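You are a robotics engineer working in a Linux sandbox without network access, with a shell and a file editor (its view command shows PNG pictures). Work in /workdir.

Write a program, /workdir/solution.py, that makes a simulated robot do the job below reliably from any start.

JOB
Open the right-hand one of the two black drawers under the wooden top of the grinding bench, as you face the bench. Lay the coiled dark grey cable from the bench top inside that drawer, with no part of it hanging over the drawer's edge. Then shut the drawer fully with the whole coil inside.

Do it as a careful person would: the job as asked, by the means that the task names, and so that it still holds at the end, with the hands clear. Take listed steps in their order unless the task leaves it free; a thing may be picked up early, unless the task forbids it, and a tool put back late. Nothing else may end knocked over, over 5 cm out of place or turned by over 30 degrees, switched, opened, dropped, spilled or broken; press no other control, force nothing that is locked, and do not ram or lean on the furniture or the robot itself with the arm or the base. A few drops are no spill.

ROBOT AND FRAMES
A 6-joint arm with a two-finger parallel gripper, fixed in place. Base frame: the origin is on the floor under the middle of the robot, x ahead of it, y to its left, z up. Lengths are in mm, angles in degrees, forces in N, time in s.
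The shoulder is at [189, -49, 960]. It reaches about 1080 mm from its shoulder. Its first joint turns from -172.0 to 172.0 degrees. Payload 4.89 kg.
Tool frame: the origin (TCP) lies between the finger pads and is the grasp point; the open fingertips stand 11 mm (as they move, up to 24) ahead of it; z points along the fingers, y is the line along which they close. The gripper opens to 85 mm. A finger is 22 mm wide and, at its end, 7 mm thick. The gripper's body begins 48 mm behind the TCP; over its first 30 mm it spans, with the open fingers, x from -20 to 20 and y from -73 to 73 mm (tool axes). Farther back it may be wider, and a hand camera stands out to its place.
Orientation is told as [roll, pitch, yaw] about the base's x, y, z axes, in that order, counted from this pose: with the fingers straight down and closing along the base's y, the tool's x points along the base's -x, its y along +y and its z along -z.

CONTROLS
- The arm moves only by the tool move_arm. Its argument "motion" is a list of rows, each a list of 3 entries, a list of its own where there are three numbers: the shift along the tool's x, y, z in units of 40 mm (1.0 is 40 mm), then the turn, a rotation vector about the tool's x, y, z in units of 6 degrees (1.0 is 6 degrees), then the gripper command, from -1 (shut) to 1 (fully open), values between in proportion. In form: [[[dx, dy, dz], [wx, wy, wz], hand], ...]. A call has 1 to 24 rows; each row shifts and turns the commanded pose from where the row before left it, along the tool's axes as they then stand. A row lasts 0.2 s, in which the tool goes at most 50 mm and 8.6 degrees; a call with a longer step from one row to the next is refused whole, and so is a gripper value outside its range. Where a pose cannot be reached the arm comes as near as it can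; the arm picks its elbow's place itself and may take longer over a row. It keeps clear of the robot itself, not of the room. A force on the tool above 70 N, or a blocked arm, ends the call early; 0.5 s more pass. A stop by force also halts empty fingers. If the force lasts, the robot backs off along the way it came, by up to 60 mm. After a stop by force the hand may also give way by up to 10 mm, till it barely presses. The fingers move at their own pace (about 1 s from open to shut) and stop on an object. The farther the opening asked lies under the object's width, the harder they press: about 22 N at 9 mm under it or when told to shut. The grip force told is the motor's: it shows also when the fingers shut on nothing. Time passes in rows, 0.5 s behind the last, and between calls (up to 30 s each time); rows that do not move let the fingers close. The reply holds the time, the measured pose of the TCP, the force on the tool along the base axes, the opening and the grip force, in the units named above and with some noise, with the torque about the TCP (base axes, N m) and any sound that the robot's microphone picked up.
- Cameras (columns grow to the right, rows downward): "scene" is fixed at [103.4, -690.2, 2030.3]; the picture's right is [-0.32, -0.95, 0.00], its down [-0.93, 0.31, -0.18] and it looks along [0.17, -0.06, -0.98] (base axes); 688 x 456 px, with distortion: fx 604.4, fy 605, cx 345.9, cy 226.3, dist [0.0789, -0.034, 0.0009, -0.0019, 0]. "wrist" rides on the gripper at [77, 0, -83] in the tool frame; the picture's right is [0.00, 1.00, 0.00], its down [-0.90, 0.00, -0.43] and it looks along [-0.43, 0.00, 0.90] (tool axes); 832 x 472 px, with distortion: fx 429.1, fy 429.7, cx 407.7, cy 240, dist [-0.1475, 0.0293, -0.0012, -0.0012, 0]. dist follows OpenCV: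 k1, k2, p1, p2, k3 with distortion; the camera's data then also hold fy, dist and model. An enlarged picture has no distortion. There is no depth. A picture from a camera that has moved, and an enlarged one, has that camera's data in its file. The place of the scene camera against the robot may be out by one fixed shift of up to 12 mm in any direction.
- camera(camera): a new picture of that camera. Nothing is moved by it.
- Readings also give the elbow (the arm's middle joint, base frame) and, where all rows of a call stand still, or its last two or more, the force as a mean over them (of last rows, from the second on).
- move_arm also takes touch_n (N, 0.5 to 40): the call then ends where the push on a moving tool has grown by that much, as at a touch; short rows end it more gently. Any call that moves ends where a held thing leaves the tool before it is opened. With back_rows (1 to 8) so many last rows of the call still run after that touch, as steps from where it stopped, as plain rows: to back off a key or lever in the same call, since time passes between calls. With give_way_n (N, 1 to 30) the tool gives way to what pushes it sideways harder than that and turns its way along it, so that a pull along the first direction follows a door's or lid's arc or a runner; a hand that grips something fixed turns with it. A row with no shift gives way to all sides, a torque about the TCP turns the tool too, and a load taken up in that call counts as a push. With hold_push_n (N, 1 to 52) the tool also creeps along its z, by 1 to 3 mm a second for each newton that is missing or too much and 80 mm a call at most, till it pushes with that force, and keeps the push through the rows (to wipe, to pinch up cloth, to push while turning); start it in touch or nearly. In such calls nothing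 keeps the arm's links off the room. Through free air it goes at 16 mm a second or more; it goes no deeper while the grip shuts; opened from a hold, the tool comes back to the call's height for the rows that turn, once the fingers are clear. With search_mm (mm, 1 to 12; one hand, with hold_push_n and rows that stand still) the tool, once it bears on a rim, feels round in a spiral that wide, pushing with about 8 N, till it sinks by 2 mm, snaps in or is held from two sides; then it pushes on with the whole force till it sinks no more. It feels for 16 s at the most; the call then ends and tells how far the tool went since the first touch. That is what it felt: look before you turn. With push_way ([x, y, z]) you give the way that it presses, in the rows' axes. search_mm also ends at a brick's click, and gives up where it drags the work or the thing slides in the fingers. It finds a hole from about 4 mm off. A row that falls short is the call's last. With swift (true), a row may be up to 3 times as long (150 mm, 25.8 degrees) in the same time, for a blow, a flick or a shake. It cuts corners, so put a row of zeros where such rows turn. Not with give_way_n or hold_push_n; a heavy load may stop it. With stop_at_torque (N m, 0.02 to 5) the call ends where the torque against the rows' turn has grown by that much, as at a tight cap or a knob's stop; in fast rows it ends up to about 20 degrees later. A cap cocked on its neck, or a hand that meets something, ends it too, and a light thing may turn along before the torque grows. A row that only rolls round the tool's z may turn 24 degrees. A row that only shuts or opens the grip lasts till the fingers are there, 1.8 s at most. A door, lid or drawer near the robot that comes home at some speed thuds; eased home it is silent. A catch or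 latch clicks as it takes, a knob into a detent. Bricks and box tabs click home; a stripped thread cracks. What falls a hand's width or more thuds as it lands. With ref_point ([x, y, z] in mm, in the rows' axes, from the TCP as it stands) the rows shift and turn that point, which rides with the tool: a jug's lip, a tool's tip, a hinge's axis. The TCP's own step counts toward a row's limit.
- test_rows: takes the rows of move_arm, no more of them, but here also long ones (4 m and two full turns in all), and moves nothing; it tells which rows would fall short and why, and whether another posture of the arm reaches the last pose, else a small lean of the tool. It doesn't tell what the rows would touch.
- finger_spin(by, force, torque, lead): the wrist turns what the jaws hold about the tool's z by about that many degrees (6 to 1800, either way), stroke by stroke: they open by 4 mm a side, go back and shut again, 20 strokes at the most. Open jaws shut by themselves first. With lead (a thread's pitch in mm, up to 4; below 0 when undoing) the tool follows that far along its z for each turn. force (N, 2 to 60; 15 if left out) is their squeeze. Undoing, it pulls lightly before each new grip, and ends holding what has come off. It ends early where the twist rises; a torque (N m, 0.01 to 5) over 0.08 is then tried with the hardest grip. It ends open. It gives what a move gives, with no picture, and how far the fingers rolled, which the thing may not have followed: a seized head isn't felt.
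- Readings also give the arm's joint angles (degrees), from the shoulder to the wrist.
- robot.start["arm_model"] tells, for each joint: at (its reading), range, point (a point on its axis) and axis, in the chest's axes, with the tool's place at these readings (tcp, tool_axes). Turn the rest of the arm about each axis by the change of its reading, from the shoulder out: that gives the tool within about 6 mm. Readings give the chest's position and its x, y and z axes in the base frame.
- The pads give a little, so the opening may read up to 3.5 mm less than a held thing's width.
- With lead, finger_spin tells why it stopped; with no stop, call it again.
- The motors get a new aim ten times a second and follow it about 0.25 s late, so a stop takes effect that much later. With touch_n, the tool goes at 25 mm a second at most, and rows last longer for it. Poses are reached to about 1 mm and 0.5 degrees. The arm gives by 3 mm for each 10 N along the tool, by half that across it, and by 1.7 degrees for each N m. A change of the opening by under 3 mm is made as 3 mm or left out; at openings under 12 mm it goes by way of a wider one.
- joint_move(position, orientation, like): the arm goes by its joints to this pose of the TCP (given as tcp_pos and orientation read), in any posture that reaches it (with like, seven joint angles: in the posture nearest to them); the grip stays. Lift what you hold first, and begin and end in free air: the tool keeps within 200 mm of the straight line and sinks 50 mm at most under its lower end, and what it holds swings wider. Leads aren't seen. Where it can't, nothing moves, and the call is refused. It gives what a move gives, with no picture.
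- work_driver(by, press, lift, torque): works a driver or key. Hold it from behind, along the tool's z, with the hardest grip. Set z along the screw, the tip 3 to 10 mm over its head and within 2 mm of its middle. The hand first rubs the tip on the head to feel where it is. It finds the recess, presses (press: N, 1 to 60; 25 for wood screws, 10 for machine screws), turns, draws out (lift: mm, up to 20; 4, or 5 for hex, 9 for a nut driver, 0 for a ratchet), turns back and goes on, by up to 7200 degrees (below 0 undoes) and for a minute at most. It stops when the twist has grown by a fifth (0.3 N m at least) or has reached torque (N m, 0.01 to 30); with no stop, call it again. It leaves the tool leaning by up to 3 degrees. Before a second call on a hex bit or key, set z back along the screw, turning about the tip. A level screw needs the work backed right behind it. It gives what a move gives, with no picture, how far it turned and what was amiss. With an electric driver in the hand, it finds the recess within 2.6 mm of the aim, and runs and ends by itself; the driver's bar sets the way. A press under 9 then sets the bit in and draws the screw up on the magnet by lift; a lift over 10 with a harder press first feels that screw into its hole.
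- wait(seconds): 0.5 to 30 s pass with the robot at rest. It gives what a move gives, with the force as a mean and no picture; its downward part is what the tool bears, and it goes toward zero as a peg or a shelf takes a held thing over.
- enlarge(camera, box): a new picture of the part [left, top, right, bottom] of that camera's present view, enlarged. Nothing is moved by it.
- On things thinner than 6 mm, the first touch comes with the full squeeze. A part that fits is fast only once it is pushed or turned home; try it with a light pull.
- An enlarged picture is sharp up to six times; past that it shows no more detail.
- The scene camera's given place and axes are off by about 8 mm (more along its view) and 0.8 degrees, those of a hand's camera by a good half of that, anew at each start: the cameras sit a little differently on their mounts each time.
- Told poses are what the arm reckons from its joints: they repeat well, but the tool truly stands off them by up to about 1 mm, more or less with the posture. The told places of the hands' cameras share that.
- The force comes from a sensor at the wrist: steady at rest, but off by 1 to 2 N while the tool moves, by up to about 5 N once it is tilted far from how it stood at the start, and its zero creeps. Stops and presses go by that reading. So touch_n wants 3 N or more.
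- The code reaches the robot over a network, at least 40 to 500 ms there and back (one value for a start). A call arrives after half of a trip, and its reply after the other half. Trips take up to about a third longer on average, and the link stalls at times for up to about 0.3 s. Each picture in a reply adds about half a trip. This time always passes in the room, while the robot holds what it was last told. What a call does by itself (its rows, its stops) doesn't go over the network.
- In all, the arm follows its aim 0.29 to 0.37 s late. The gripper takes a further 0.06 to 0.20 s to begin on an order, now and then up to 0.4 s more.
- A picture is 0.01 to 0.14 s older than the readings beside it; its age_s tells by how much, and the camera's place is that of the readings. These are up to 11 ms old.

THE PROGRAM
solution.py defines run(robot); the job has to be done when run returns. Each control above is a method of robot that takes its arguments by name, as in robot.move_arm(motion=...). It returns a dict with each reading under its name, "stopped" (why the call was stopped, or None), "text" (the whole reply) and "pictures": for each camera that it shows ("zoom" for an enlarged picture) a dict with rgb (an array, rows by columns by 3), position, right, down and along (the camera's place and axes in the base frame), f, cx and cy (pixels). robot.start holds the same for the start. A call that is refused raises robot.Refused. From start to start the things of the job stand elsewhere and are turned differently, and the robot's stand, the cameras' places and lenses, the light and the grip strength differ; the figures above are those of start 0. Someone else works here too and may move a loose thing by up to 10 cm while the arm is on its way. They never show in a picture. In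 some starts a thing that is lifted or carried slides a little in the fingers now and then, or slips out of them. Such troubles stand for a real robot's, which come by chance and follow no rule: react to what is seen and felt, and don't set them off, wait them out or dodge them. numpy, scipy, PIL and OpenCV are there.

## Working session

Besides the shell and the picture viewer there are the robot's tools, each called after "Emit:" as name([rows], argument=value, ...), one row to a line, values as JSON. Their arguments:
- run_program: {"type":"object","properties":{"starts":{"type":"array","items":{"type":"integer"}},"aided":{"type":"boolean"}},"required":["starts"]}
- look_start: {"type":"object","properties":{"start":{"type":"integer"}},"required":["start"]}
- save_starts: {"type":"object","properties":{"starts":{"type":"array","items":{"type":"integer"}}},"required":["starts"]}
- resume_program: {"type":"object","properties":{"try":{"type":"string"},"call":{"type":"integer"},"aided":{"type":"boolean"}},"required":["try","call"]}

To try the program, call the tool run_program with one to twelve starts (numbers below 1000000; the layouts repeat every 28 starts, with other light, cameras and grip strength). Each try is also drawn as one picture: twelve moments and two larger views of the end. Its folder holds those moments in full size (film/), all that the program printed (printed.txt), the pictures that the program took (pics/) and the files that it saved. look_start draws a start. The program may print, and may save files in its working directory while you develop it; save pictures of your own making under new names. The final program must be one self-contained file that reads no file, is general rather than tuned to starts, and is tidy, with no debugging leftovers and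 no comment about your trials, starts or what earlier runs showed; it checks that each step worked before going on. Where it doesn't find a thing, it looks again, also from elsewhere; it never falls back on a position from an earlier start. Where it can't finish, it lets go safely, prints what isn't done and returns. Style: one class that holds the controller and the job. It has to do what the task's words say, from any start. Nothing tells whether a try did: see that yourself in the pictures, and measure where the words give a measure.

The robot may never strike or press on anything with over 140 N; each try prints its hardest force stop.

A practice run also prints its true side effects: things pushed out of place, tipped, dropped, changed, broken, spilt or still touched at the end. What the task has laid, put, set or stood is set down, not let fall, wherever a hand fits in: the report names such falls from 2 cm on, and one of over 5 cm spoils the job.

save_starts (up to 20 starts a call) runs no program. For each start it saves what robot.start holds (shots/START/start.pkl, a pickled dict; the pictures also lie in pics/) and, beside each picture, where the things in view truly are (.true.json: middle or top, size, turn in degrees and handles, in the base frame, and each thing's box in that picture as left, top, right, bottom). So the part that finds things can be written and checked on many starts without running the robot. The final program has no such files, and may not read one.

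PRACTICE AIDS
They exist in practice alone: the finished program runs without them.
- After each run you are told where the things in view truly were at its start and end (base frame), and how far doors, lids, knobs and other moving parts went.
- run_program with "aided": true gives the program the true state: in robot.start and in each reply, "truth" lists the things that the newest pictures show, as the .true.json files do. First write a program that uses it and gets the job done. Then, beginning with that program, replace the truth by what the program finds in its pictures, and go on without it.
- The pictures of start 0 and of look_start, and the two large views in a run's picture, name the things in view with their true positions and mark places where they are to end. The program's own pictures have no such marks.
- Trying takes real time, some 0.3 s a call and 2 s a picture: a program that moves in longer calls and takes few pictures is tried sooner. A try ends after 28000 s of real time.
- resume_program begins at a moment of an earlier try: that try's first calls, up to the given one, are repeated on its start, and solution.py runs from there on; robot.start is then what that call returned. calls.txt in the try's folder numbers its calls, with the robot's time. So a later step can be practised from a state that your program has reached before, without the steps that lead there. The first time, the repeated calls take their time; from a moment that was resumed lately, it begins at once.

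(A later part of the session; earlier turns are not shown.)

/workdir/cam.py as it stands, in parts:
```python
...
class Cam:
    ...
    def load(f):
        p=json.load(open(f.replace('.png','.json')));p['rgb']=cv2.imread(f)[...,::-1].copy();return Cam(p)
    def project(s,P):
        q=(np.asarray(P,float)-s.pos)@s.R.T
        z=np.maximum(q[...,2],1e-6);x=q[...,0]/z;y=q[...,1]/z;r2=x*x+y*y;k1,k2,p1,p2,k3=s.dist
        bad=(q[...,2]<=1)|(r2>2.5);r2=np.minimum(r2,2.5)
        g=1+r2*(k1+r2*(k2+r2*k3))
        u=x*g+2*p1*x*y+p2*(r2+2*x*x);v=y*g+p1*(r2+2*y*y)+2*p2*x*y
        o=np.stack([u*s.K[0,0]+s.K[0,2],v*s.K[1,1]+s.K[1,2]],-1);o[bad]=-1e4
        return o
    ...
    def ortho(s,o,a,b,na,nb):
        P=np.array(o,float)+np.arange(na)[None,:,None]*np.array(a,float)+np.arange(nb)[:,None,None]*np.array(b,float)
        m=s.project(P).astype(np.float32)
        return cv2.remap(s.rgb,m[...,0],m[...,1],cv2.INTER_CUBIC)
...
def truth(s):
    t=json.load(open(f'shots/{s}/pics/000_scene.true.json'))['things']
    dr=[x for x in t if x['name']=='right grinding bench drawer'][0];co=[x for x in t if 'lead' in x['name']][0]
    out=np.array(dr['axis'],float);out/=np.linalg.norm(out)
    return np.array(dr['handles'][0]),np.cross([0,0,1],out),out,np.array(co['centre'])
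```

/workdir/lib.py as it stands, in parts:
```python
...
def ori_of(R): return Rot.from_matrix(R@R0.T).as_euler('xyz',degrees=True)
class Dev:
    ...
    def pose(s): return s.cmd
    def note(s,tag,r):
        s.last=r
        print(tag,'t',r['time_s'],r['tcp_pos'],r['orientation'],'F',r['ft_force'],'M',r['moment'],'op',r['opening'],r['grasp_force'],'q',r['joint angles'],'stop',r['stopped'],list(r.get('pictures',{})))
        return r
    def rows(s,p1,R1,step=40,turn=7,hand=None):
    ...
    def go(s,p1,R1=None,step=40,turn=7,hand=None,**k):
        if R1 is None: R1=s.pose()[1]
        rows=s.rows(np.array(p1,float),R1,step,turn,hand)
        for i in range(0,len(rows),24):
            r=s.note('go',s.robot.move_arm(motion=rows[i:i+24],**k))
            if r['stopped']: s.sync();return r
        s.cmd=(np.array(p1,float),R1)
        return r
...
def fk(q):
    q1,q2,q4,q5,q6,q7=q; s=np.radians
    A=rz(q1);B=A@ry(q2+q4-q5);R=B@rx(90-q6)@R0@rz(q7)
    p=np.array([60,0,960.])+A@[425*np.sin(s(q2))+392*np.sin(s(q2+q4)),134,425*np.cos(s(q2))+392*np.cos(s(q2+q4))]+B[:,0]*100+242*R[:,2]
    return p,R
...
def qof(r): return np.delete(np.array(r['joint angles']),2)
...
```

View /workdir/viz/a.png

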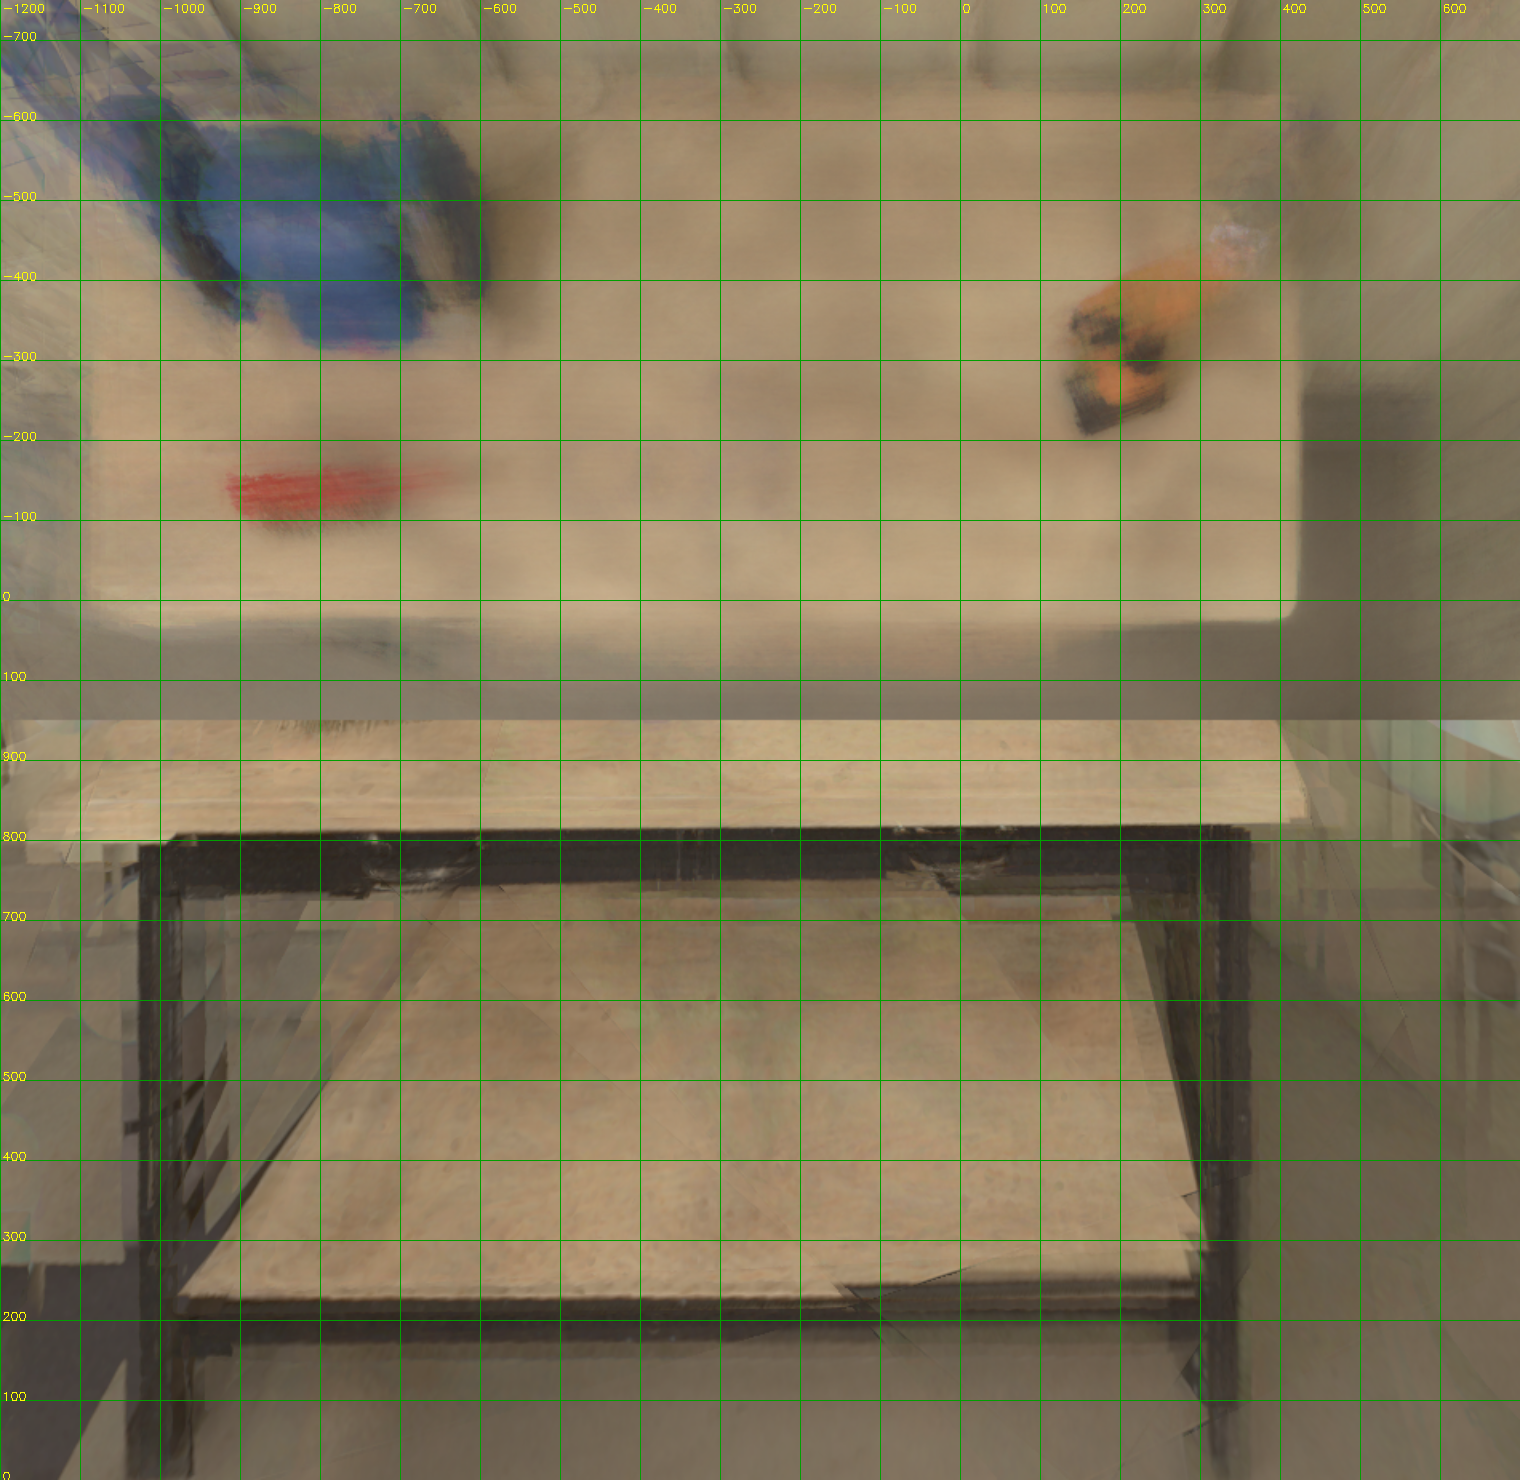

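```bash
cd /workdir; cat > wood.py <<'E'
from cam import *
def wood(rgb):
    im=cv2.GaussianBlur(rgb.astype(np.float32),(0,0),1.2)+4
    L=np.log(im);sat=L[...,0]-L[...,2];hue=L[...,0]-L[...,1]-.42*sat;lum=L[...,1]
    plain=(abs(hue)<.16)&(sat>.2)&(sat<1.1)
    key=np.where(plain,im[...,0]-im[...,2]+.3*im[...,1],0)
    best=key>np.percentile(key,88)
    s0,h0,l0=[np.median(v[best]) for v in (sat,hue,lum)]
    d=np.sqrt((np.where(sat<s0,(sat-s0)/.17,(sat-s0)/.3))**2+((hue-h0)/.055)**2+(np.minimum(lum-l0,0)/.7)**2)
    return d,(s0,h0,l0)
if __name__=='__main__':
    ims=[]
    for s in list(range(0,100,3))+[29,31,7,25,11,34]:
        C=Cam.load(f'shots/{s}/pics/000_scene.png');d,ref=wood(C.rgb)
        im=C.rgb.copy();im[d<1]=im[d<1]*[.3,1,.3];im=cv2.resize(im,(300,199),interpolation=cv2.INTER_AREA);cv2.putText(im,str(s),(2,15),0,.5,(255,255,0));ims.append(im)
    cv2.imwrite('viz/a.png',np.vstack([np.hstack(ims[i:i+5]) for i in range(0,40,5)])[...,::-1])
E
timeout 100 python3 wood.py
```

```text
(no output)
```

View /workdir/viz/a.png

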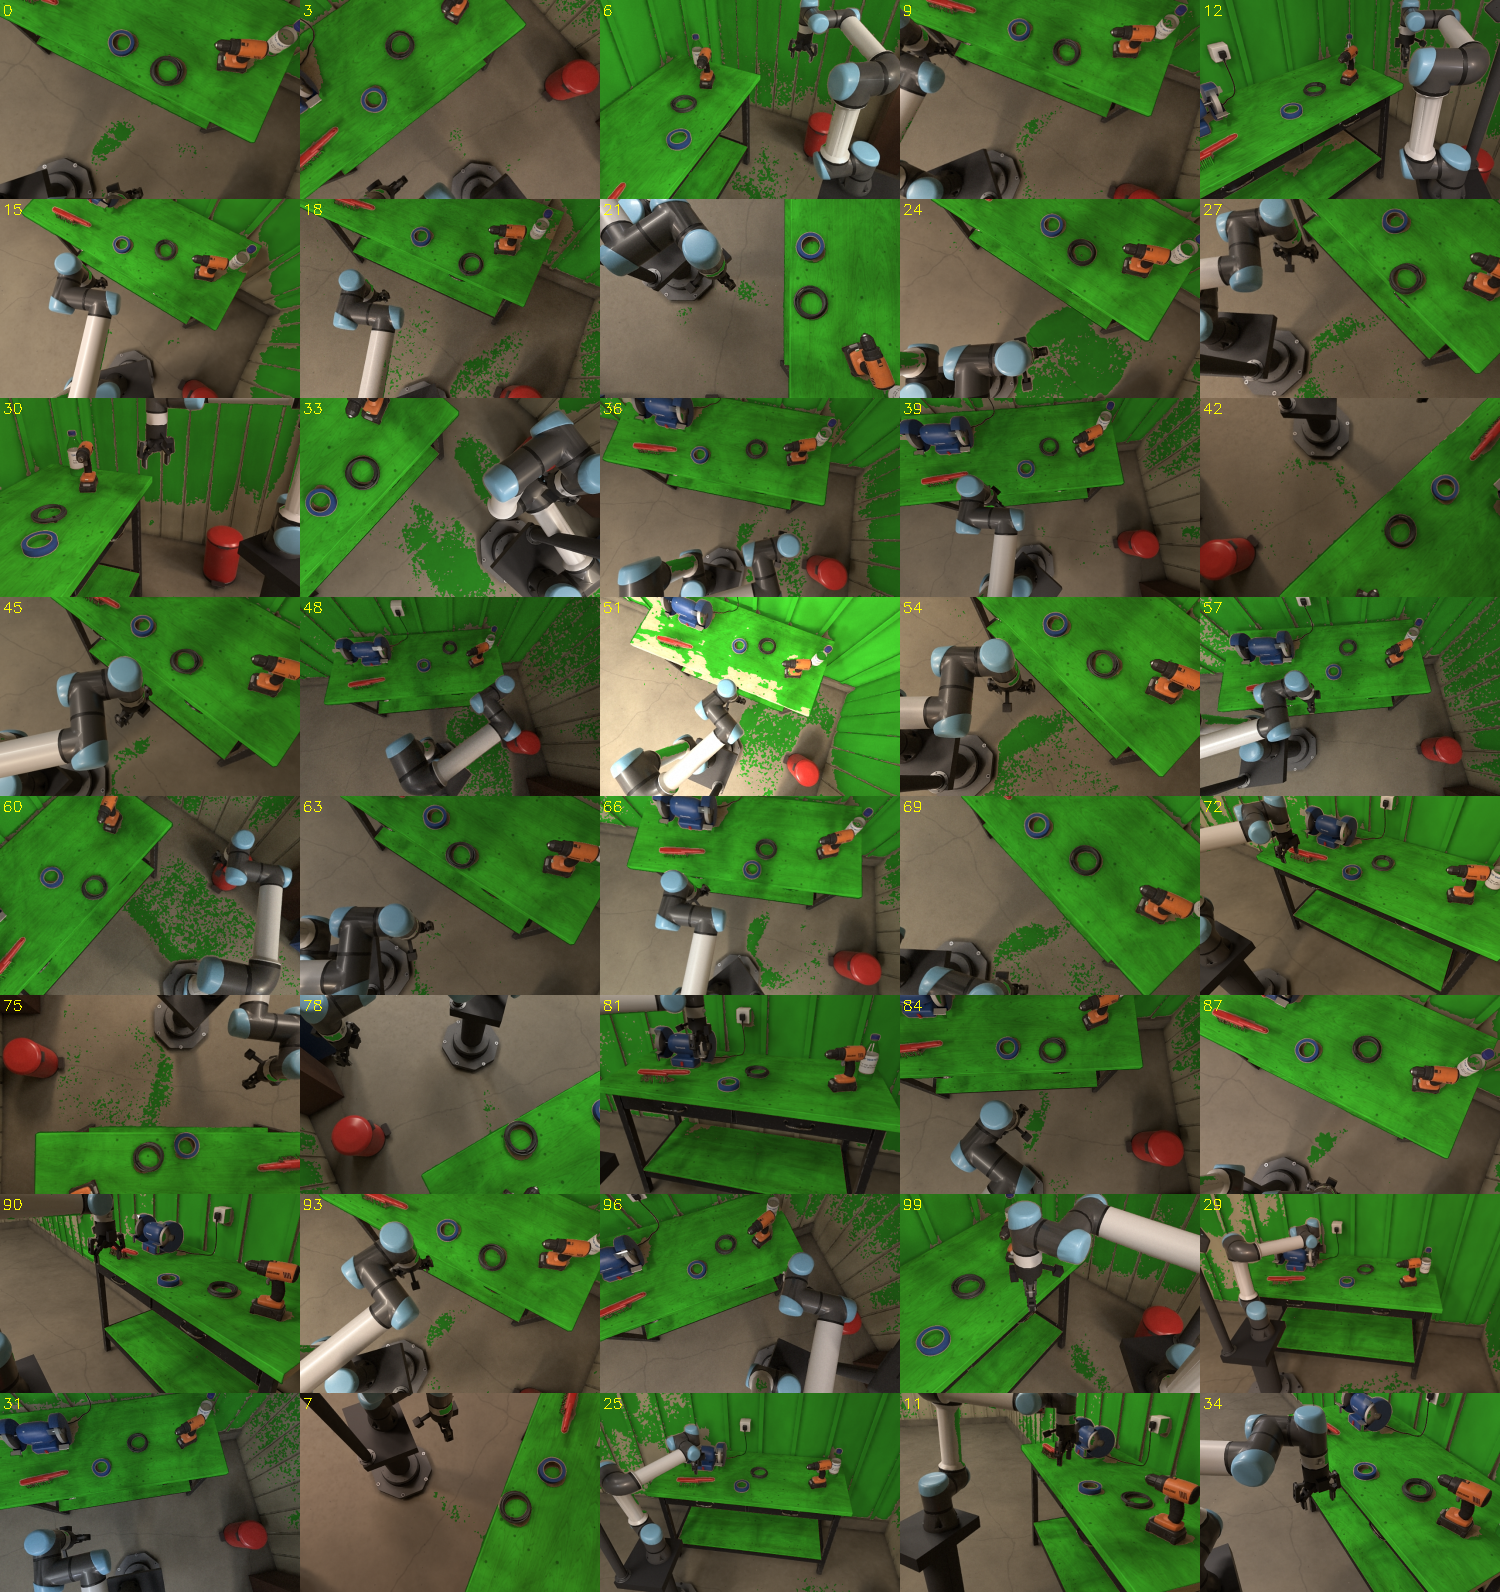

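```bash
cd /workdir; cat > fit.py <<'E'
from cam import *
import time
UP=np.array([0,0,1.])
def tone(rgb):
    L=np.log(cv2.GaussianBlur(rgb.astype(np.float32),(0,0),1.0)+6)
    return L[...,1]+1.5*np.clip(L[...,0]-L[...,2],0,.7)
def sample(C,img,P):
    uv=C.project(P).astype(np.float32)
    m=uv.reshape(-1,P.shape[-2],2)
    return cv2.remap(img,m[...,0],m[...,1],cv2.INTER_LINEAR,borderValue=np.nan).reshape(P.shape[:-1])
def axes(a):
    return np.array([[np.sin(a),-np.cos(a),0],[np.cos(a),np.sin(a),0],[0,0,1]])
def outline(eye):
    E=[]
    def add(a,b,n,toward): E.append(np.c_[np.linspace(a,b,n),np.tile(toward,(n,1))])
    z=860 if eye[1]<0 else 900
    add([-740,0,z],[740,0,z],60,[0,1,0])
    for sg in (-1,1):
        z=860 if sg*eye[0]>750 else 900
        add([sg*750,20,z],[sg*750,400,z],16,[-sg,0,0])
        for side in (-1,1): add([sg*670+side*20,60,300],[sg*670+side*20,60,700],5,[side,0,0])
    add([-630,55,235],[630,55,235],44,[0,1.5,0])
    if eye[1]<-.45*(eye[2]-860): add([-630,45,738],[630,45,738],24,[0,-1,0])
    E=np.vstack(E);P=E[:,:3]
    t=(880-P[:,2])/(eye[2]-P[:,2]);X=P+(eye-P)*t[:,None]
    hidden=(P[:,2]<850)&(X[:,1]>0)&(abs(X[:,0])<750)
    return P[~hidden],E[~hidden,3:]
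def score(views,a,ds,ss,w):
    A=axes(a);tot=np.zeros((len(ds),len(ss)))
    for C in views:
        for i,d in enumerate(ds):
            P,N=outline(A@C.pos-[np.mean(ss),d,0])
            Q=P+np.c_[ss,np.full(len(ss),d),0*ss][:,None]
            g=sample(C,C.tone,(Q+w*N)@A)-sample(C,C.tone,(Q-w*N)@A)
            tot[i]+=np.nansum(np.tanh(g/.5),1)
    return tot
def locate(views):
    angs=np.radians(np.arange(0,360,2));best=[]
    ds=np.arange(200,1000,15.);xs=np.linspace(-900,900,60)
    for a in angs:
        P=np.stack(np.broadcast_arrays(xs[None],ds[:,None],880.),-1);A=axes(a)
        best.append(sum(np.nansum(np.tanh((sample(C,C.tone,(P+[0,15,0])@A)-sample(C,C.tone,(P-[0,15,0])@A))/.5),1) for C in views).max())
    best=np.array(best);pk=[i for i in np.argsort(-best) if best[i]>=np.roll(best,4-i)[:9].max()][:3]
    res=[];ss=np.arange(-900,901,20.)
    for i in pk:
        for a in angs[i]+np.radians([-1.3,0,1.3]):
            S=score(views,a,ds,ss,15);j,k=np.unravel_index(S.argmax(),S.shape)
            res.append((S.max(),a,ds[j],ss[k],i,ss[S[j]>S.max()-3]))
    res.sort(key=lambda r:-r[0]);return res
if __name__=='__main__':
    t=time.time()
    for s in range(100):
        h,rt,out,c=truth(s);C=Cam.load(f'shots/{s}/pics/000_scene.png');C.tone=tone(C.rgb)
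        res=locate([C]);S,a,d,x,i,pl=res[0];A=axes(a)
        H=np.array([x+329,d+6,798])@A;e=H-h
        ea=np.degrees(np.arcsin(np.cross(-out,A[1])[2]))
        other=max(r[0] for r in res if r[4]!=i)
        if abs(ea)>2 or abs(e@out)>30 or abs(e@rt)>40 or S<30 or other>.6*S: print(s,'S %.0f other %.0f'%(S,other),'ang %.1f'%ea,'r %.0f out %.0f'%(e@rt,e@out),pl.min()-x,pl.max()-x)
    print(time.time()-t)
E
timeout 500 python3 fit.py
```

```text
7 S 63 other 19 ang -1.0 r -97 out -0 -200.0 100.0
12 S 95 other 33 ang 2.3 r 62 out -47 0.0 20.0
17 S 36 other 25 ang -0.0 r -50 out 10 -200.0 400.0
22 S 34 other 22 ang -0.3 r 4 out 27 0.0 0.0
27 S 59 other 22 ang -0.3 r 34 out -32 0.0 20.0
30 S 60 other 50 ang 19.0 r 792 out -237 -140.0 120.0
34 S 68 other 45 ang -0.0 r -20 out 35 -20.0 20.0
35 S 46 other 35 ang -3.7 r -20 out -13 0.0 0.0
40 S 81 other 22 ang 0.3 r 47 out -30 0.0 0.0
41 S 49 other 19 ang 3.0 r -1 out 27 0.0 0.0
42 S 43 other 19 ang -1.0 r 103 out 4 -160.0 100.0
49 S 32 other 22 ang 1.0 r -12 out 29 0.0 0.0
50 S 66 other 25 ang 1.0 r 487 out 11 -500.0 100.0
52 S 72 other 30 ang -0.3 r -96 out 1 0.0 20.0
60 S 68 other 31 ang -0.0 r 0 out 45 0.0 0.0
62 S 41 other 24 ang 4.7 r 802 out -44 0.0 100.0
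64 S 67 other 42 ang -1.3 r -324 out 18 0.0 20.0
68 S 74 other 24 ang -0.3 r -7 out 30 0.0 0.0
71 S 41 other 24 ang 5.0 r 14 out 21 0.0 700.0
76 S 51 other 25 ang -3.7 r -1 out 23 0.0 0.0
77 S 55 other 27 ang -3.7 r -15 out 9 0.0 0.0
78 S 28 other 18 ang -1.0 r -7 out 30 -20.0 600.0
83 S 34 other 15 ang -1.0 r 142 out 4 -200.0 220.0
86 S 56 other 31 ang 0.3 r 136 out -26 0.0 100.0
91 S 35 other 29 ang -1.0 r 182 out 65 -400.0 20.0
93 S 45 other 31 ang -3.7 r 9 out 15 0.0 0.0
99 S 62 other 27 ang 0.3 r 46 out -0 0.0 0.0
64.16956496238708
```

```bash
cd /workdir; timeout 100 python3 - <<'E'
from cam import *
Q=[]
for s in range(100):
    d=pickle.load(open(f'shots/{s}/start.pkl','rb'));q=np.delete(d['joint angles'],2);Q.append(q);h,rt,out,c=truth(s);p=np.array(d['tcp_pos'])
    if abs(q[0])>100 or abs(q[4]-90)>2 or q[1]<-15 or (p-h)@out<0 or p[2]<1100: print(s,q,d['tcp_pos'],np.round([(p-h)@rt,(p-h)@out]),d['elbow'])
print(np.min(Q,0),np.max(Q,0))
ims=[]
for s in (33,29,60,48): ims.append(cv2.imread(f'shots/{s}/pics/000_scene.png'))
cv2.imwrite('viz/a.png',np.vstack([np.hstack(ims[:2]),np.hstack(ims[2:])]))
E
```

```text
0 [-110.8    7.7   85.5   93.3   90.  -110.8] [-9.9, -560.5, 1117.4] [ 24. 417.] [45.9, -55.9, 1380.9]
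4 [109.8  -0.3  86.1  85.7  90.  109.8] [-231.2, 414.1, 1171.8] [-460.  392.] [54.0, -5.0, 1385.0]
7 [-78.4 -15.7 101.1  85.4  89.9 -78.3] [267.0, -340.8, 1158.8] [-328.  326.] [44.1, 113.9, 1368.9]
8 [  6.2 -15.4  99.5  84.2  90.1   6.2] [421.1, 173.9, 1168.5] [-403.  285.] [-52.9, -5.1, 1370.1]
10 [-109.7   -4.5   86.3   81.7   90.  -109.7] [32.5, -472.8, 1197.7] [-17. 399.] [78.1, 29.0, 1384.0]
13 [-119.2   45.6   29.5   75.1   90.  -119.2] [-204.9, -748.4, 1116.8] [345. 422.] [-82.2, -268.0, 1257.1]
14 [-113.2   -4.1   86.9   82.8   90.  -113.2] [2.3, -474.1, 1190.9] [-46. 419.] [77.9, 24.9, 1384.1]
22 [-115.1   -3.6   84.6   81.    90.  -115.1] [-14.2, -473.9, 1203.4] [ 16. 431.] [77.9, 20.8, 1384.1]
26 [-106.6   -9.4  103.1   93.7   89.9 -106.5] [68.6, -442.1, 1112.2] [-115.  395.] [87.1, 65.0, 1379.1]
29 [42.3  1.4 91.1 92.6 90.  42.5] [341.3, 437.0, 1125.6] [-488. -131.] [63.0, 12.0, 1385.1]
31 [  3.1 -18.   99.8  81.8  90.    3.1] [409.0, 153.0, 1178.3] [-482.  297.] [-72.0, -0.0, 1364.0]
33 [ 78.8 -74.6  62.4 -12.2  90.   78.8] [-147.9, -359.0, 1213.9] [319. 447.] [-26.9, -400.9, 1073.0]
38 [-106.9   -6.4   90.9   84.6   90.  -106.9] [59.1, -463.1, 1177.5] [-43. 387.] [80.2, 42.9, 1382.1]
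49 [-117.    43.4   38.2   81.7   90.  -116.9] [-174.5, -756.1, 1084.4] [329. 294.] [-66.1, -262.9, 1269.0]
50 [-112.7    2.1   85.5   87.6   90.  -112.7] [-11.9, -519.7, 1159.6] [ 47. 397.] [60.8, -17.1, 1385.0]
56 [ 78.4 -74.6  62.3 -12.3  90.   78.4] [-150.2, -358.0, 1213.9] [-20. 659.] [-29.1, -400.1, 1073.2]
61 [-116.5   43.2   38.4   81.7   89.9 -116.6] [-167.3, -757.4, 1084.7] [338.  49.] [-64.0, -264.0, 1270.0]
63 [-101.1   -9.5  100.4   91.    90.  -101. ] [110.2, -440.1, 1130.8] [-146.  367.] [80.1, 67.1, 1379.0]
69 [-103.7    6.6   85.1   91.6   90.1 -103.7] [61.7, -556.8, 1129.0] [ 21. 369.] [55.0, -49.0, 1382.1]
78 [-129.8   53.8    9.5   63.2   90.  -129.9] [-344.7, -695.1, 1144.9] [406. 508.] [-153.8, -267.9, 1211.0]
81 [38.4 11.  79.3 90.2 90.  38.4] [425.4, 460.5, 1133.4] [-454.   -4.] [118.9, 56.2, 1376.8]
82 [ 79.3 -74.5  62.5 -12.   90.   79.4] [-144.3, -359.6, 1214.6] [-23. 604.] [-23.0, -401.0, 1073.1]
83 [-114.7   42.9   39.    82.    90.  -114.7] [-143.5, -762.5, 1083.9] [261. 318.] [-55.0, -266.1, 1271.0]
85 [32.1 -2.3 85.8 83.6 89.9 32.1] [389.4, 365.1, 1187.1] [-440.  -59.] [42.0, -3.1, 1384.9]
89 [-113.5    8.4   74.2   82.6   90.1 -113.6] [-37.3, -558.5, 1189.1] [208. 248.] [41.9, -60.0, 1380.0]
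94 [-1.022e+02  1.000e-01  9.100e+01  9.120e+01  8.990e+01 -1.021e+02] [87.1, -510.5, 1135.7] [-29. 333.] [67.0, -1.8, 1385.1]
98 [ 81.3 -74.7  62.8 -11.8  89.9  81.4] [-131.8, -365.3, 1213.9] [-28. 591.] [-8.8, -404.1, 1072.2]
[-129.8  -74.7    9.5  -12.3   89.9 -129.9] [109.8  53.8 103.4  95.1  90.2 109.8]
```

View /workdir/viz/a.png

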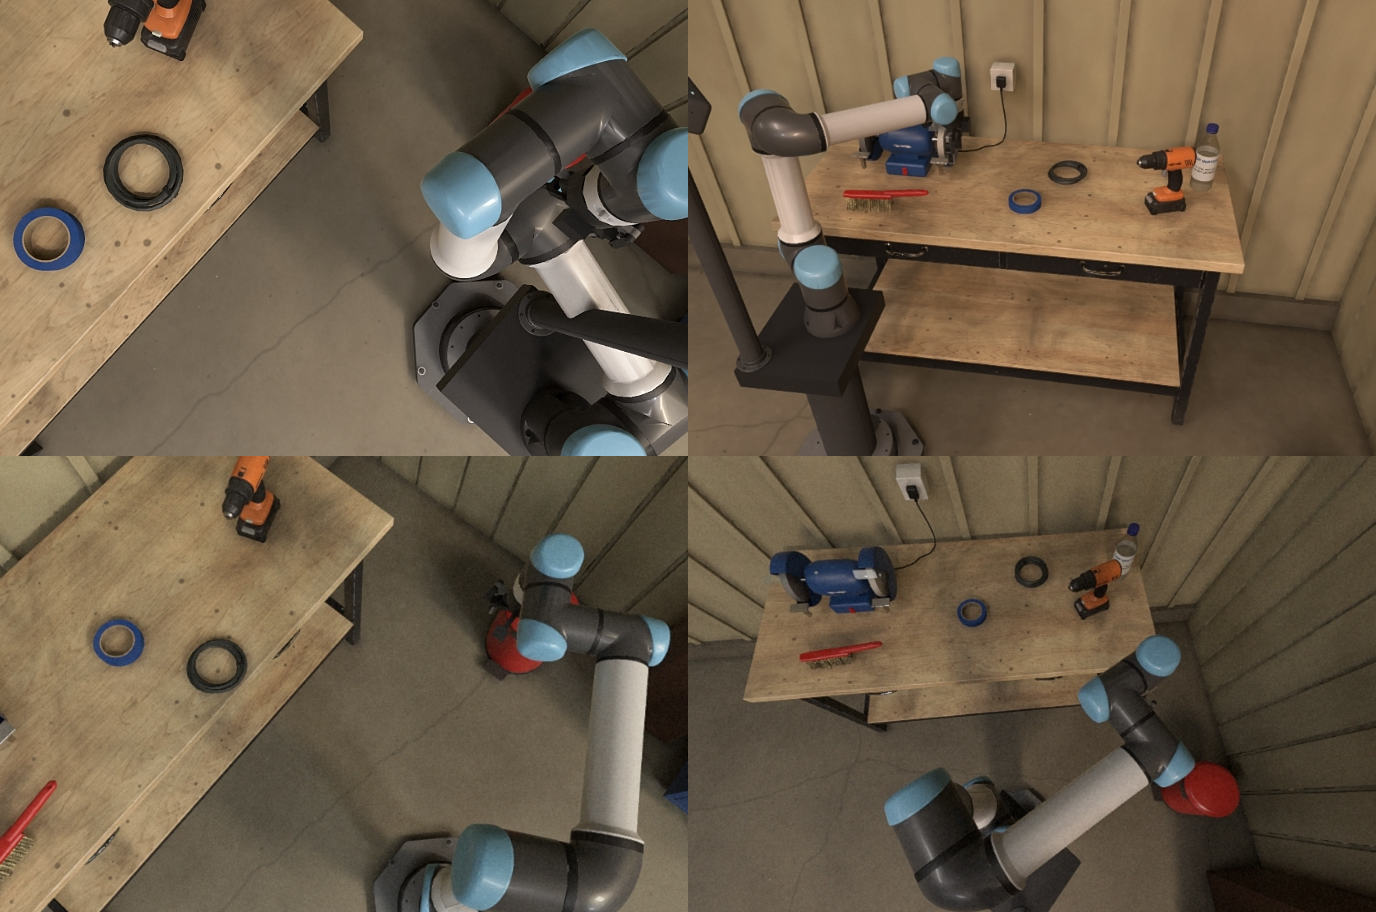

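```bash
cd /workdir; timeout 100 python3 - <<'E'
from cam import *
ims=[]
for s,c in ((33,'scene'),(56,'scene'),(82,'scene'),(98,'scene'),(33,'wrist'),(12,'scene')):
    d=pickle.load(open(f'shots/{s}/start.pkl','rb'));C=Cam.load(f'shots/{s}/pics/000_{c}.png');im=(255*(C.rgb[...,::-1]/255.)**.7).astype(np.uint8).copy()
    P=np.array(d['arm_model']['point'])+[0,0,960];a=np.array(d['arm_model']['axis'][1])
    if c=='scene': print(s,P.round().tolist(),C.pos)
    L=[P[0],P[1],P[3]+131*a,P[3],P[4],P[5],P[6],d['tcp_pos']]
    uv=C.project(np.array(L)).astype(int)
    if c=='scene': cv2.polylines(im,[uv],False,(0,255,0))
    for z in range(800,1900,100):
        u=C.project(np.array([[-80,-175,z]]))[0].astype(int);cv2.circle(im,tuple(u),3,(0,255,255))
    ims.append(cv2.resize(im,(688,456)))
cv2.imwrite('viz/a.png',np.vstack([np.hstack(ims[:2]),np.hstack(ims[2:4]),np.hstack(ims[4:])]))
E
```

```text
33 [[60.0, 0.0, 960.0], [-75.0, 27.0, 960.0], [-75.0, 27.0, 960.0], [-27.0, -400.0, 1073.0], [-43.0, -482.0, 1456.0], [-168.0, -457.0, 1456.0], [-148.0, -359.0, 1356.0]] [ 123.3 -530.  2027.9]
56 [[60.0, 0.0, 960.0], [-75.0, 28.0, 960.0], [-75.0, 28.0, 960.0], [-29.0, -400.0, 1073.0], [-46.0, -482.0, 1456.0], [-170.0, -456.0, 1456.0], [-150.0, -358.0, 1356.0]] [ 118.  -399.  2038.4]
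82 [[60.0, 0.0, 960.0], [-76.0, 26.0, 960.0], [-76.0, 26.0, 960.0], [-23.0, -401.0, 1073.0], [-38.0, -482.0, 1457.0], [-163.0, -458.0, 1457.0], [-144.0, -360.0, 1357.0]] [ 270.2 -564.4 2071.2]
98 [[60.0, 0.0, 960.0], [-76.0, 21.0, 960.0], [-76.0, 21.0, 960.0], [-9.0, -404.0, 1072.0], [-21.0, -484.0, 1456.0], [-146.0, -465.0, 1456.0], [-132.0, -366.0, 1356.0]] [ 183.7 -455.  2037.7]
12 [[60.0, 0.0, 960.0], [198.0, 7.0, 960.0], [198.0, 7.0, 960.0], [67.0, -3.0, 1385.0], [88.0, -393.0, 1414.0], [214.0, -386.0, 1414.0], [220.0, -486.0, 1314.0]] [ 410.1  763.  1761.4]
```

View /workdir/viz/a.png

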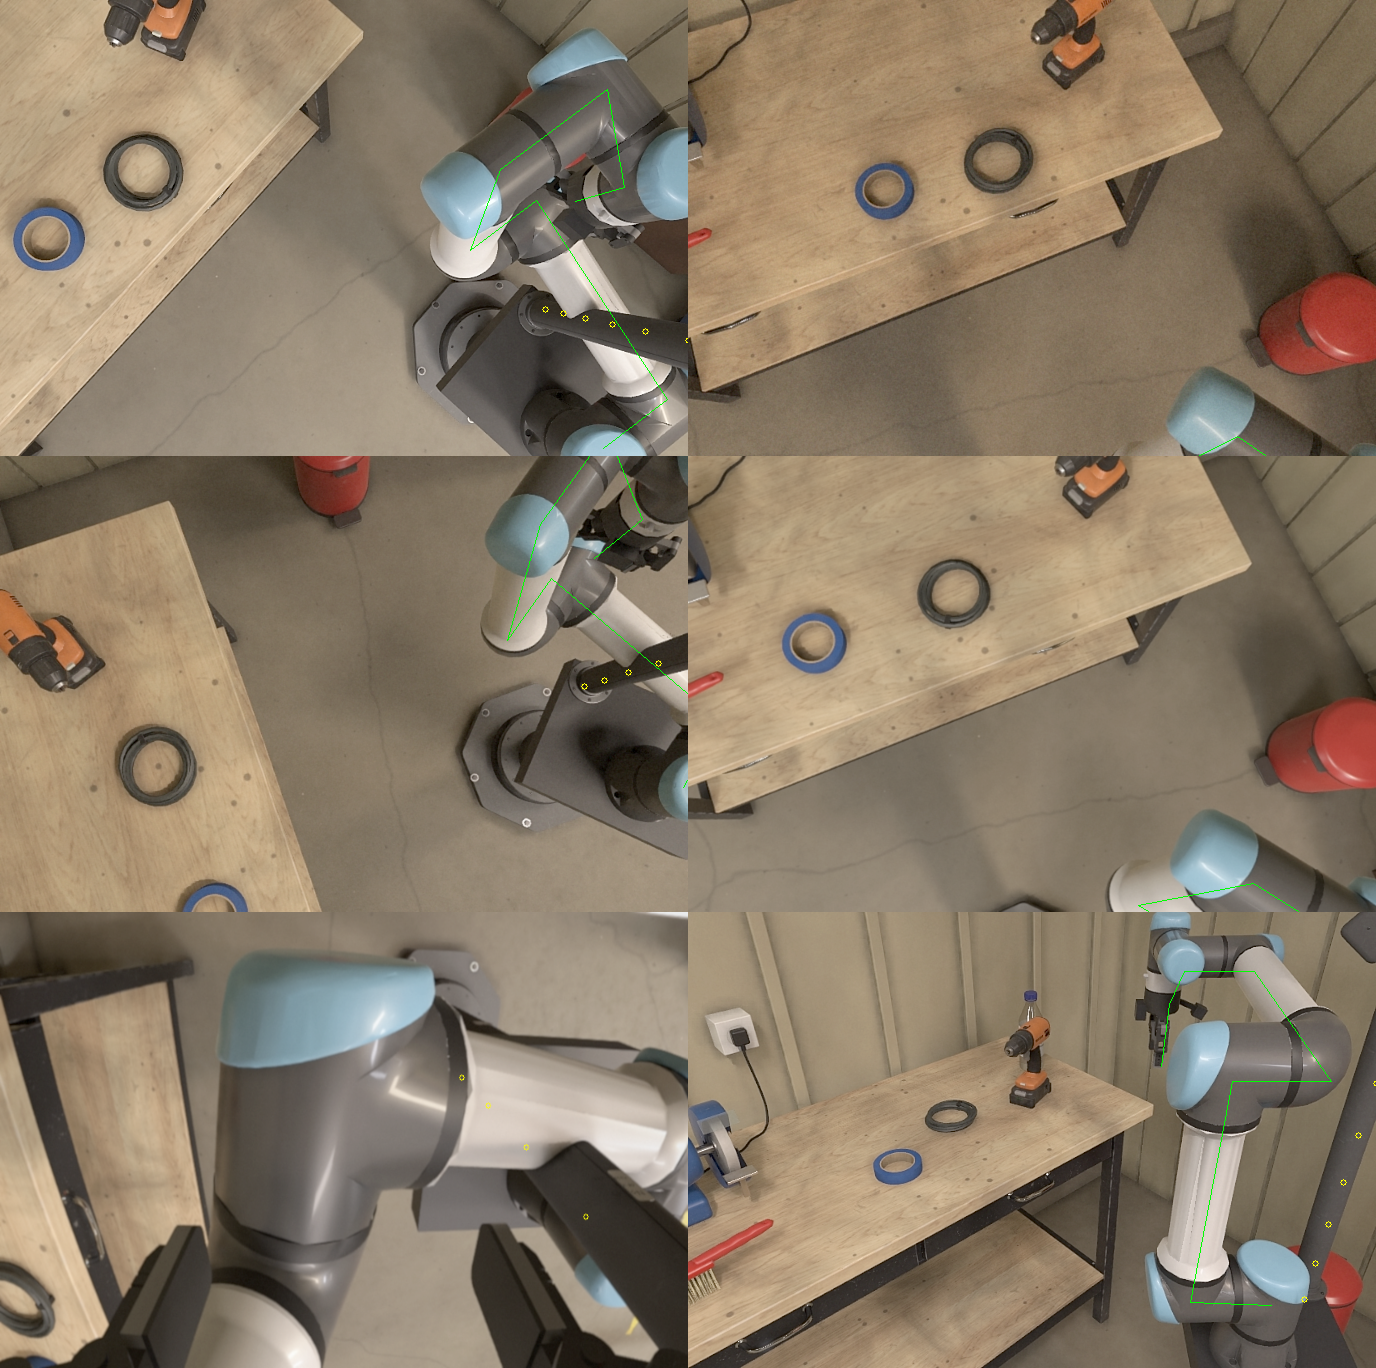

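```bash
cd /workdir; cat lib.py > solution.py; cat >> solution.py <<'E'
def run(robot):
    d=Dev(robot)
    def jm(q):
        p,R=fk(q)
        try: r=d.note('jm %s'%np.round(q),robot.joint_move(position=p.tolist(),orientation=ori_of(R).tolist(),like=np.insert(q,2,0).tolist()));d.cmd=(p,R);print(r['text'][-150:].replace('\n','|'))
        except robot.Refused as e: print('refused',np.round(q),e)
    q0=qof(d.last);q1=np.array([q0[0],-10,80,70,90,q0[5]])
    for t in (.33,.66,1): jm(q0+(q1-q0)*t)
    jm(np.array([-80,-10,80,70,90,0.]))
    for a in (40,0,-40,-80): jm(np.array([a,-10,80,70,90,a]))
    d.go(d.pose()[0]+UP*10)
    jm(np.array([-80,20,100,150,90,100.]))
    d.go(d.pose()[0]+UP*10)
    print(robot.test_rows(motion=d.rows(np.array([-190,-300,1200.]),d.pose()[1],50,45))['text'])
    print(robot.test_rows(motion=d.rows(np.array([60,-100,1000.]),d.pose()[1],50,45))['text'])
E
timeout 100 python3 - <<'E'
from cam import *
import warnings;warnings.simplefilter('ignore')
ims=[]
for s in range(0,100):
    h,rt,out,c=truth(s);C=Cam.load(f'shots/{s}/pics/000_scene.png')
    o=h-rt*1500-out*900;o[2]=0
    im=C.ortho(o,rt*5,out*5,640,560).astype(np.float32);im[im.sum(2)==0]=np.nan;ims.append(im.astype(np.float16))
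im=np.vstack([np.nanmedian(np.array([i[k:k+40] for i in ims],np.float32),0) for k in range(0,560,40)]);im=(255*(np.nan_to_num(im)/255.)**.7).astype(np.uint8)
for x in range(-1500,1701,500): cv2.line(im,((x+1500)//5,0),((x+1500)//5,560),(0,160,0));cv2.putText(im,str(x),((x+1500)//5+2,12),0,.4,(255,255,0))
for y in range(-500,1901,500): cv2.line(im,(0,(y+900)//5),(640,(y+900)//5),(0,160,0));cv2.putText(im,str(y),(2,(y+900)//5),0,.4,(255,255,0))
cv2.imwrite('viz/a.png',im[...,::-1])
E
```

```text
(no output)
```

Emit:
run_program(starts=[33], aided=true)

```text
start 33: the program ran to its end; ended at 26 s after 13 calls; force stops 0; side effects: none; picture: runs/011_start33/film.png
truly, at the start (base frame, mm): right grinding bench drawer middle [171.0, -988.0, 778.0], slid to 0.0 (shut 0.0, open 415.0); coiled grey lead middle [220.0, -911.0, 911.0], turned 94.0 degrees
truly, at the end (base frame, mm): right grinding bench drawer middle [171.0, -988.0, 778.0], slid to 0.0 (shut 0.0, open 415.0); coiled grey lead middle [220.0, -911.0, 911.0], turned 94.0 degrees; masking tape middle [420.0, -950.0, 912.0], turned 0.0 degrees
truly, parts that move: right grinding bench drawer slides from 0 (shut) to 415 (open) mm: 0 at the start, 0 to 0 on the way, 0 at the end
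.0], [0.0001, 1.0, 0.0], [0.0, 0.0, 1.0]]
jm [ 40 -10  80  70  90  40] t 12.9 [275.5, 356.1, 1270.3] [-0.1, -0.3, 0.1] F [1.3, -0.3, 0.2] M [0.07, 0.19, 0.01] op 85.3 0.0 q [40.2, -10.1, 0.0, 80.2, 70.2, 90.3, 40.1] stop None []
0.2, 90.3, 40.1]|elbow: [-2.1, -43.1, 1377.9]|chest position: [0.1, 0.1, 960.0]|chest axes: [[1.0, 0.0001, 0.0], [-0.0001, 1.0, 0.0], [0.0, 0.0, 1.0]]
jm [  0 -10  80  70  90   0] t 14.8 [454.5, 133.7, 1270.1] [0.3, 0.0, 0.1] F [0.7, 0.9, -0.6] M [-0.12, 0.11, -0.02] op 85.3 0.1 q [-0.2, -10.1, 0.0, 80.1, 70.1, 89.7, -0.3] stop None []
70.1, 89.7, -0.3]|elbow: [-15.1, 7.0, 1377.9]|chest position: [0.2, 0.1, 960.0]|chest axes: [[1.0, -0.0001, 0.0], [0.0001, 1.0, 0.0], [0.0, 0.0, 1.0]]
jm [-40 -10  80  70  90 -40] t 16.6 [448.1, -150.9, 1270.2] [0.3, -0.2, 0.1] F [0.5, 0.5, -1.0] M [-0.07, 0.08, 0.03] op 85.3 0.0 q [-40.2, -10.0, 0.0, 80.1, 70.0, 89.7, -40.2] stop None []
0.0, 89.7, -40.2]|elbow: [7.9, 52.9, 1377.9]|chest position: [0.1, -0.0, 960.0]|chest axes: [[1.0, -0.0002, 0.0], [0.0002, 1.0, 0.0], [0.0, 0.0, 1.0]]
jm [-80 -10  80  70  90 -80] t 18.5 [260.2, -365.8, 1270.2] [0.2, -0.3, 0.0] F [0.0, 0.3, 0.2] M [-0.04, 0.0, 0.03] op 85.3 0.0 q [-80.2, -9.9, 0.0, 79.9, 69.9, 89.7, -80.3] stop None []
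.9, 89.7, -80.3]|elbow: [53.9, 73.0, 1379.0]|chest position: [0.1, -0.0, 960.0]|chest axes: [[1.0, -0.0001, 0.0], [0.0001, 1.0, 0.0], [0.0, 0.0, 1.0]]
go t 19.6 [260.2, -365.3, 1280.1] [0.1, -0.1, 0.1] F [0.6, 0.1, -0.3] M [0.0, 0.08, 0.0] op 85.3 0.0 q [-80.1, -9.5, 0.0, 78.1, 68.5, 89.9, -80.2] stop None []
jm [-80.  20. 100. 150.  90. 100.] t 24.2 [312.2, -658.7, 1003.9] [29.7, 5.1, -178.5] F [0.0, 0.0, -0.6] M [-0.09, -0.04, 0.03] op 85.3 0.1 q [-80.1, 20.0, 0.0, 100.0, 150.1, 89.8, 99.9] stop None []
.0, 150.1, 89.8, 99.9]|elbow: [91.9, -142.0, 1359.1]|chest position: [0.1, 0.1, 960.0]|chest axes: [[1.0, 0.0, 0.0], [0.0, 1.0, 0.0], [0.0, 0.0, 1.0]]
go t 25.3 [312.0, -658.7, 1014.2] [29.7, 5.1, -178.5] F [-0.1, -0.2, -1.2] M [-0.11, -0.04, 0.03] op 85.3 0.1 q [-80.1, 19.3, 0.0, 99.3, 148.7, 89.8, 99.8] stop None []
would fall short: row 6, 7, 8, 9, 10, 11, 12, 13 (row 6: the arm would meet the robot's body; short by 33.0 mm and 0.0 degrees; no clear posture reaches the last pose from here; it does with the tool turned by [15.0, 0.0, 1.0] degrees about the base axes)
would fall short: row 10, 11, 12, 13 (row 10: the arm would meet the robot's body; short by 33.0 mm and 0.0 degrees; no clear posture reaches the last pose from here)
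```

View /workdir/viz/a.png

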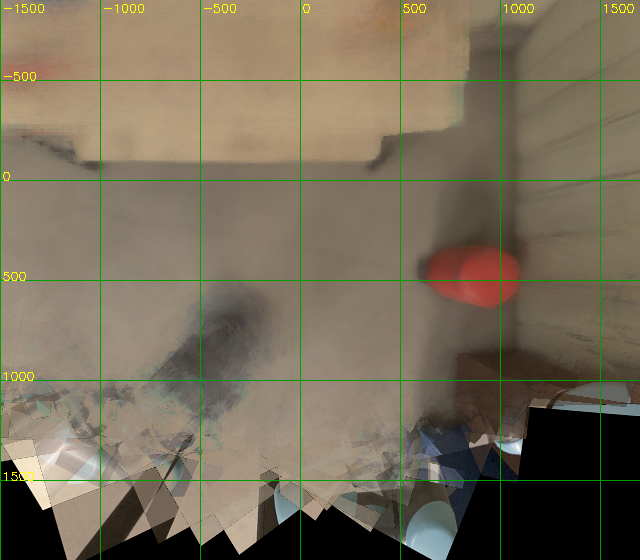

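```bash
cd /workdir; grep -E "^(jm|refused)" runs/011_start33/printed.txt | head -5 | cut -c1-250; grep -i refused runs/011_start33/printed.txt | head -2; cat runs/011_start33/calls.txt | head -6
```

```text
refused [ 79. -53.  68.  15.  90.  79.] it found no way there; nothing moved
refused [ 79. -32.  74.  42.  90.  79.] it found no way there; nothing moved
jm [ 79. -10.  80.  70.  90.  79.] t 5.3 [4.6, 413.2, 1270.6] [-0.1, -0.1, -0.1] F [-0.1, 0.0, -0.8] M [-0.01, 0.0, 0.01] op 85.3 0.1 q [78.9, -9.9, 0.0, 79.9, 69.9, 90.1, 79.1] stop None []
jm [-80. -10.  80.  70.  90.   0.] t 9.5 [260.4, -365.5, 1270.4] [0.3, 0.2, -80.1] F [0.1, 0.1, -0.5] M [-0.03, 0.02, 0.01] op 85.3 0.0 q [-80.2, -9.9, 0.0, 79.9, 69.8, 89.7, -0.1] stop None []
jm [ 40 -10  80  70  90  40] t 12.9 [275.5, 356.1, 1270.3] [-0.1, -0.3, 0.1] F [1.3, -0.3, 0.2] M [0.07, 0.19, 0.01] op 85.3 0.0 q [40.2, -10.1, 0.0, 80.2, 70.2, 90.3, 40.1] stop None []
refused [ 79. -53.  68.  15.  90.  79.] it found no way there; nothing moved
refused [ 79. -32.  74.  42.  90.  79.] it found no way there; nothing moved
1 5.3 s joint_move
2 9.5 s joint_move
3 12.9 s joint_move
4 14.8 s joint_move
5 16.6 s joint_move
6 18.5 s joint_move
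```

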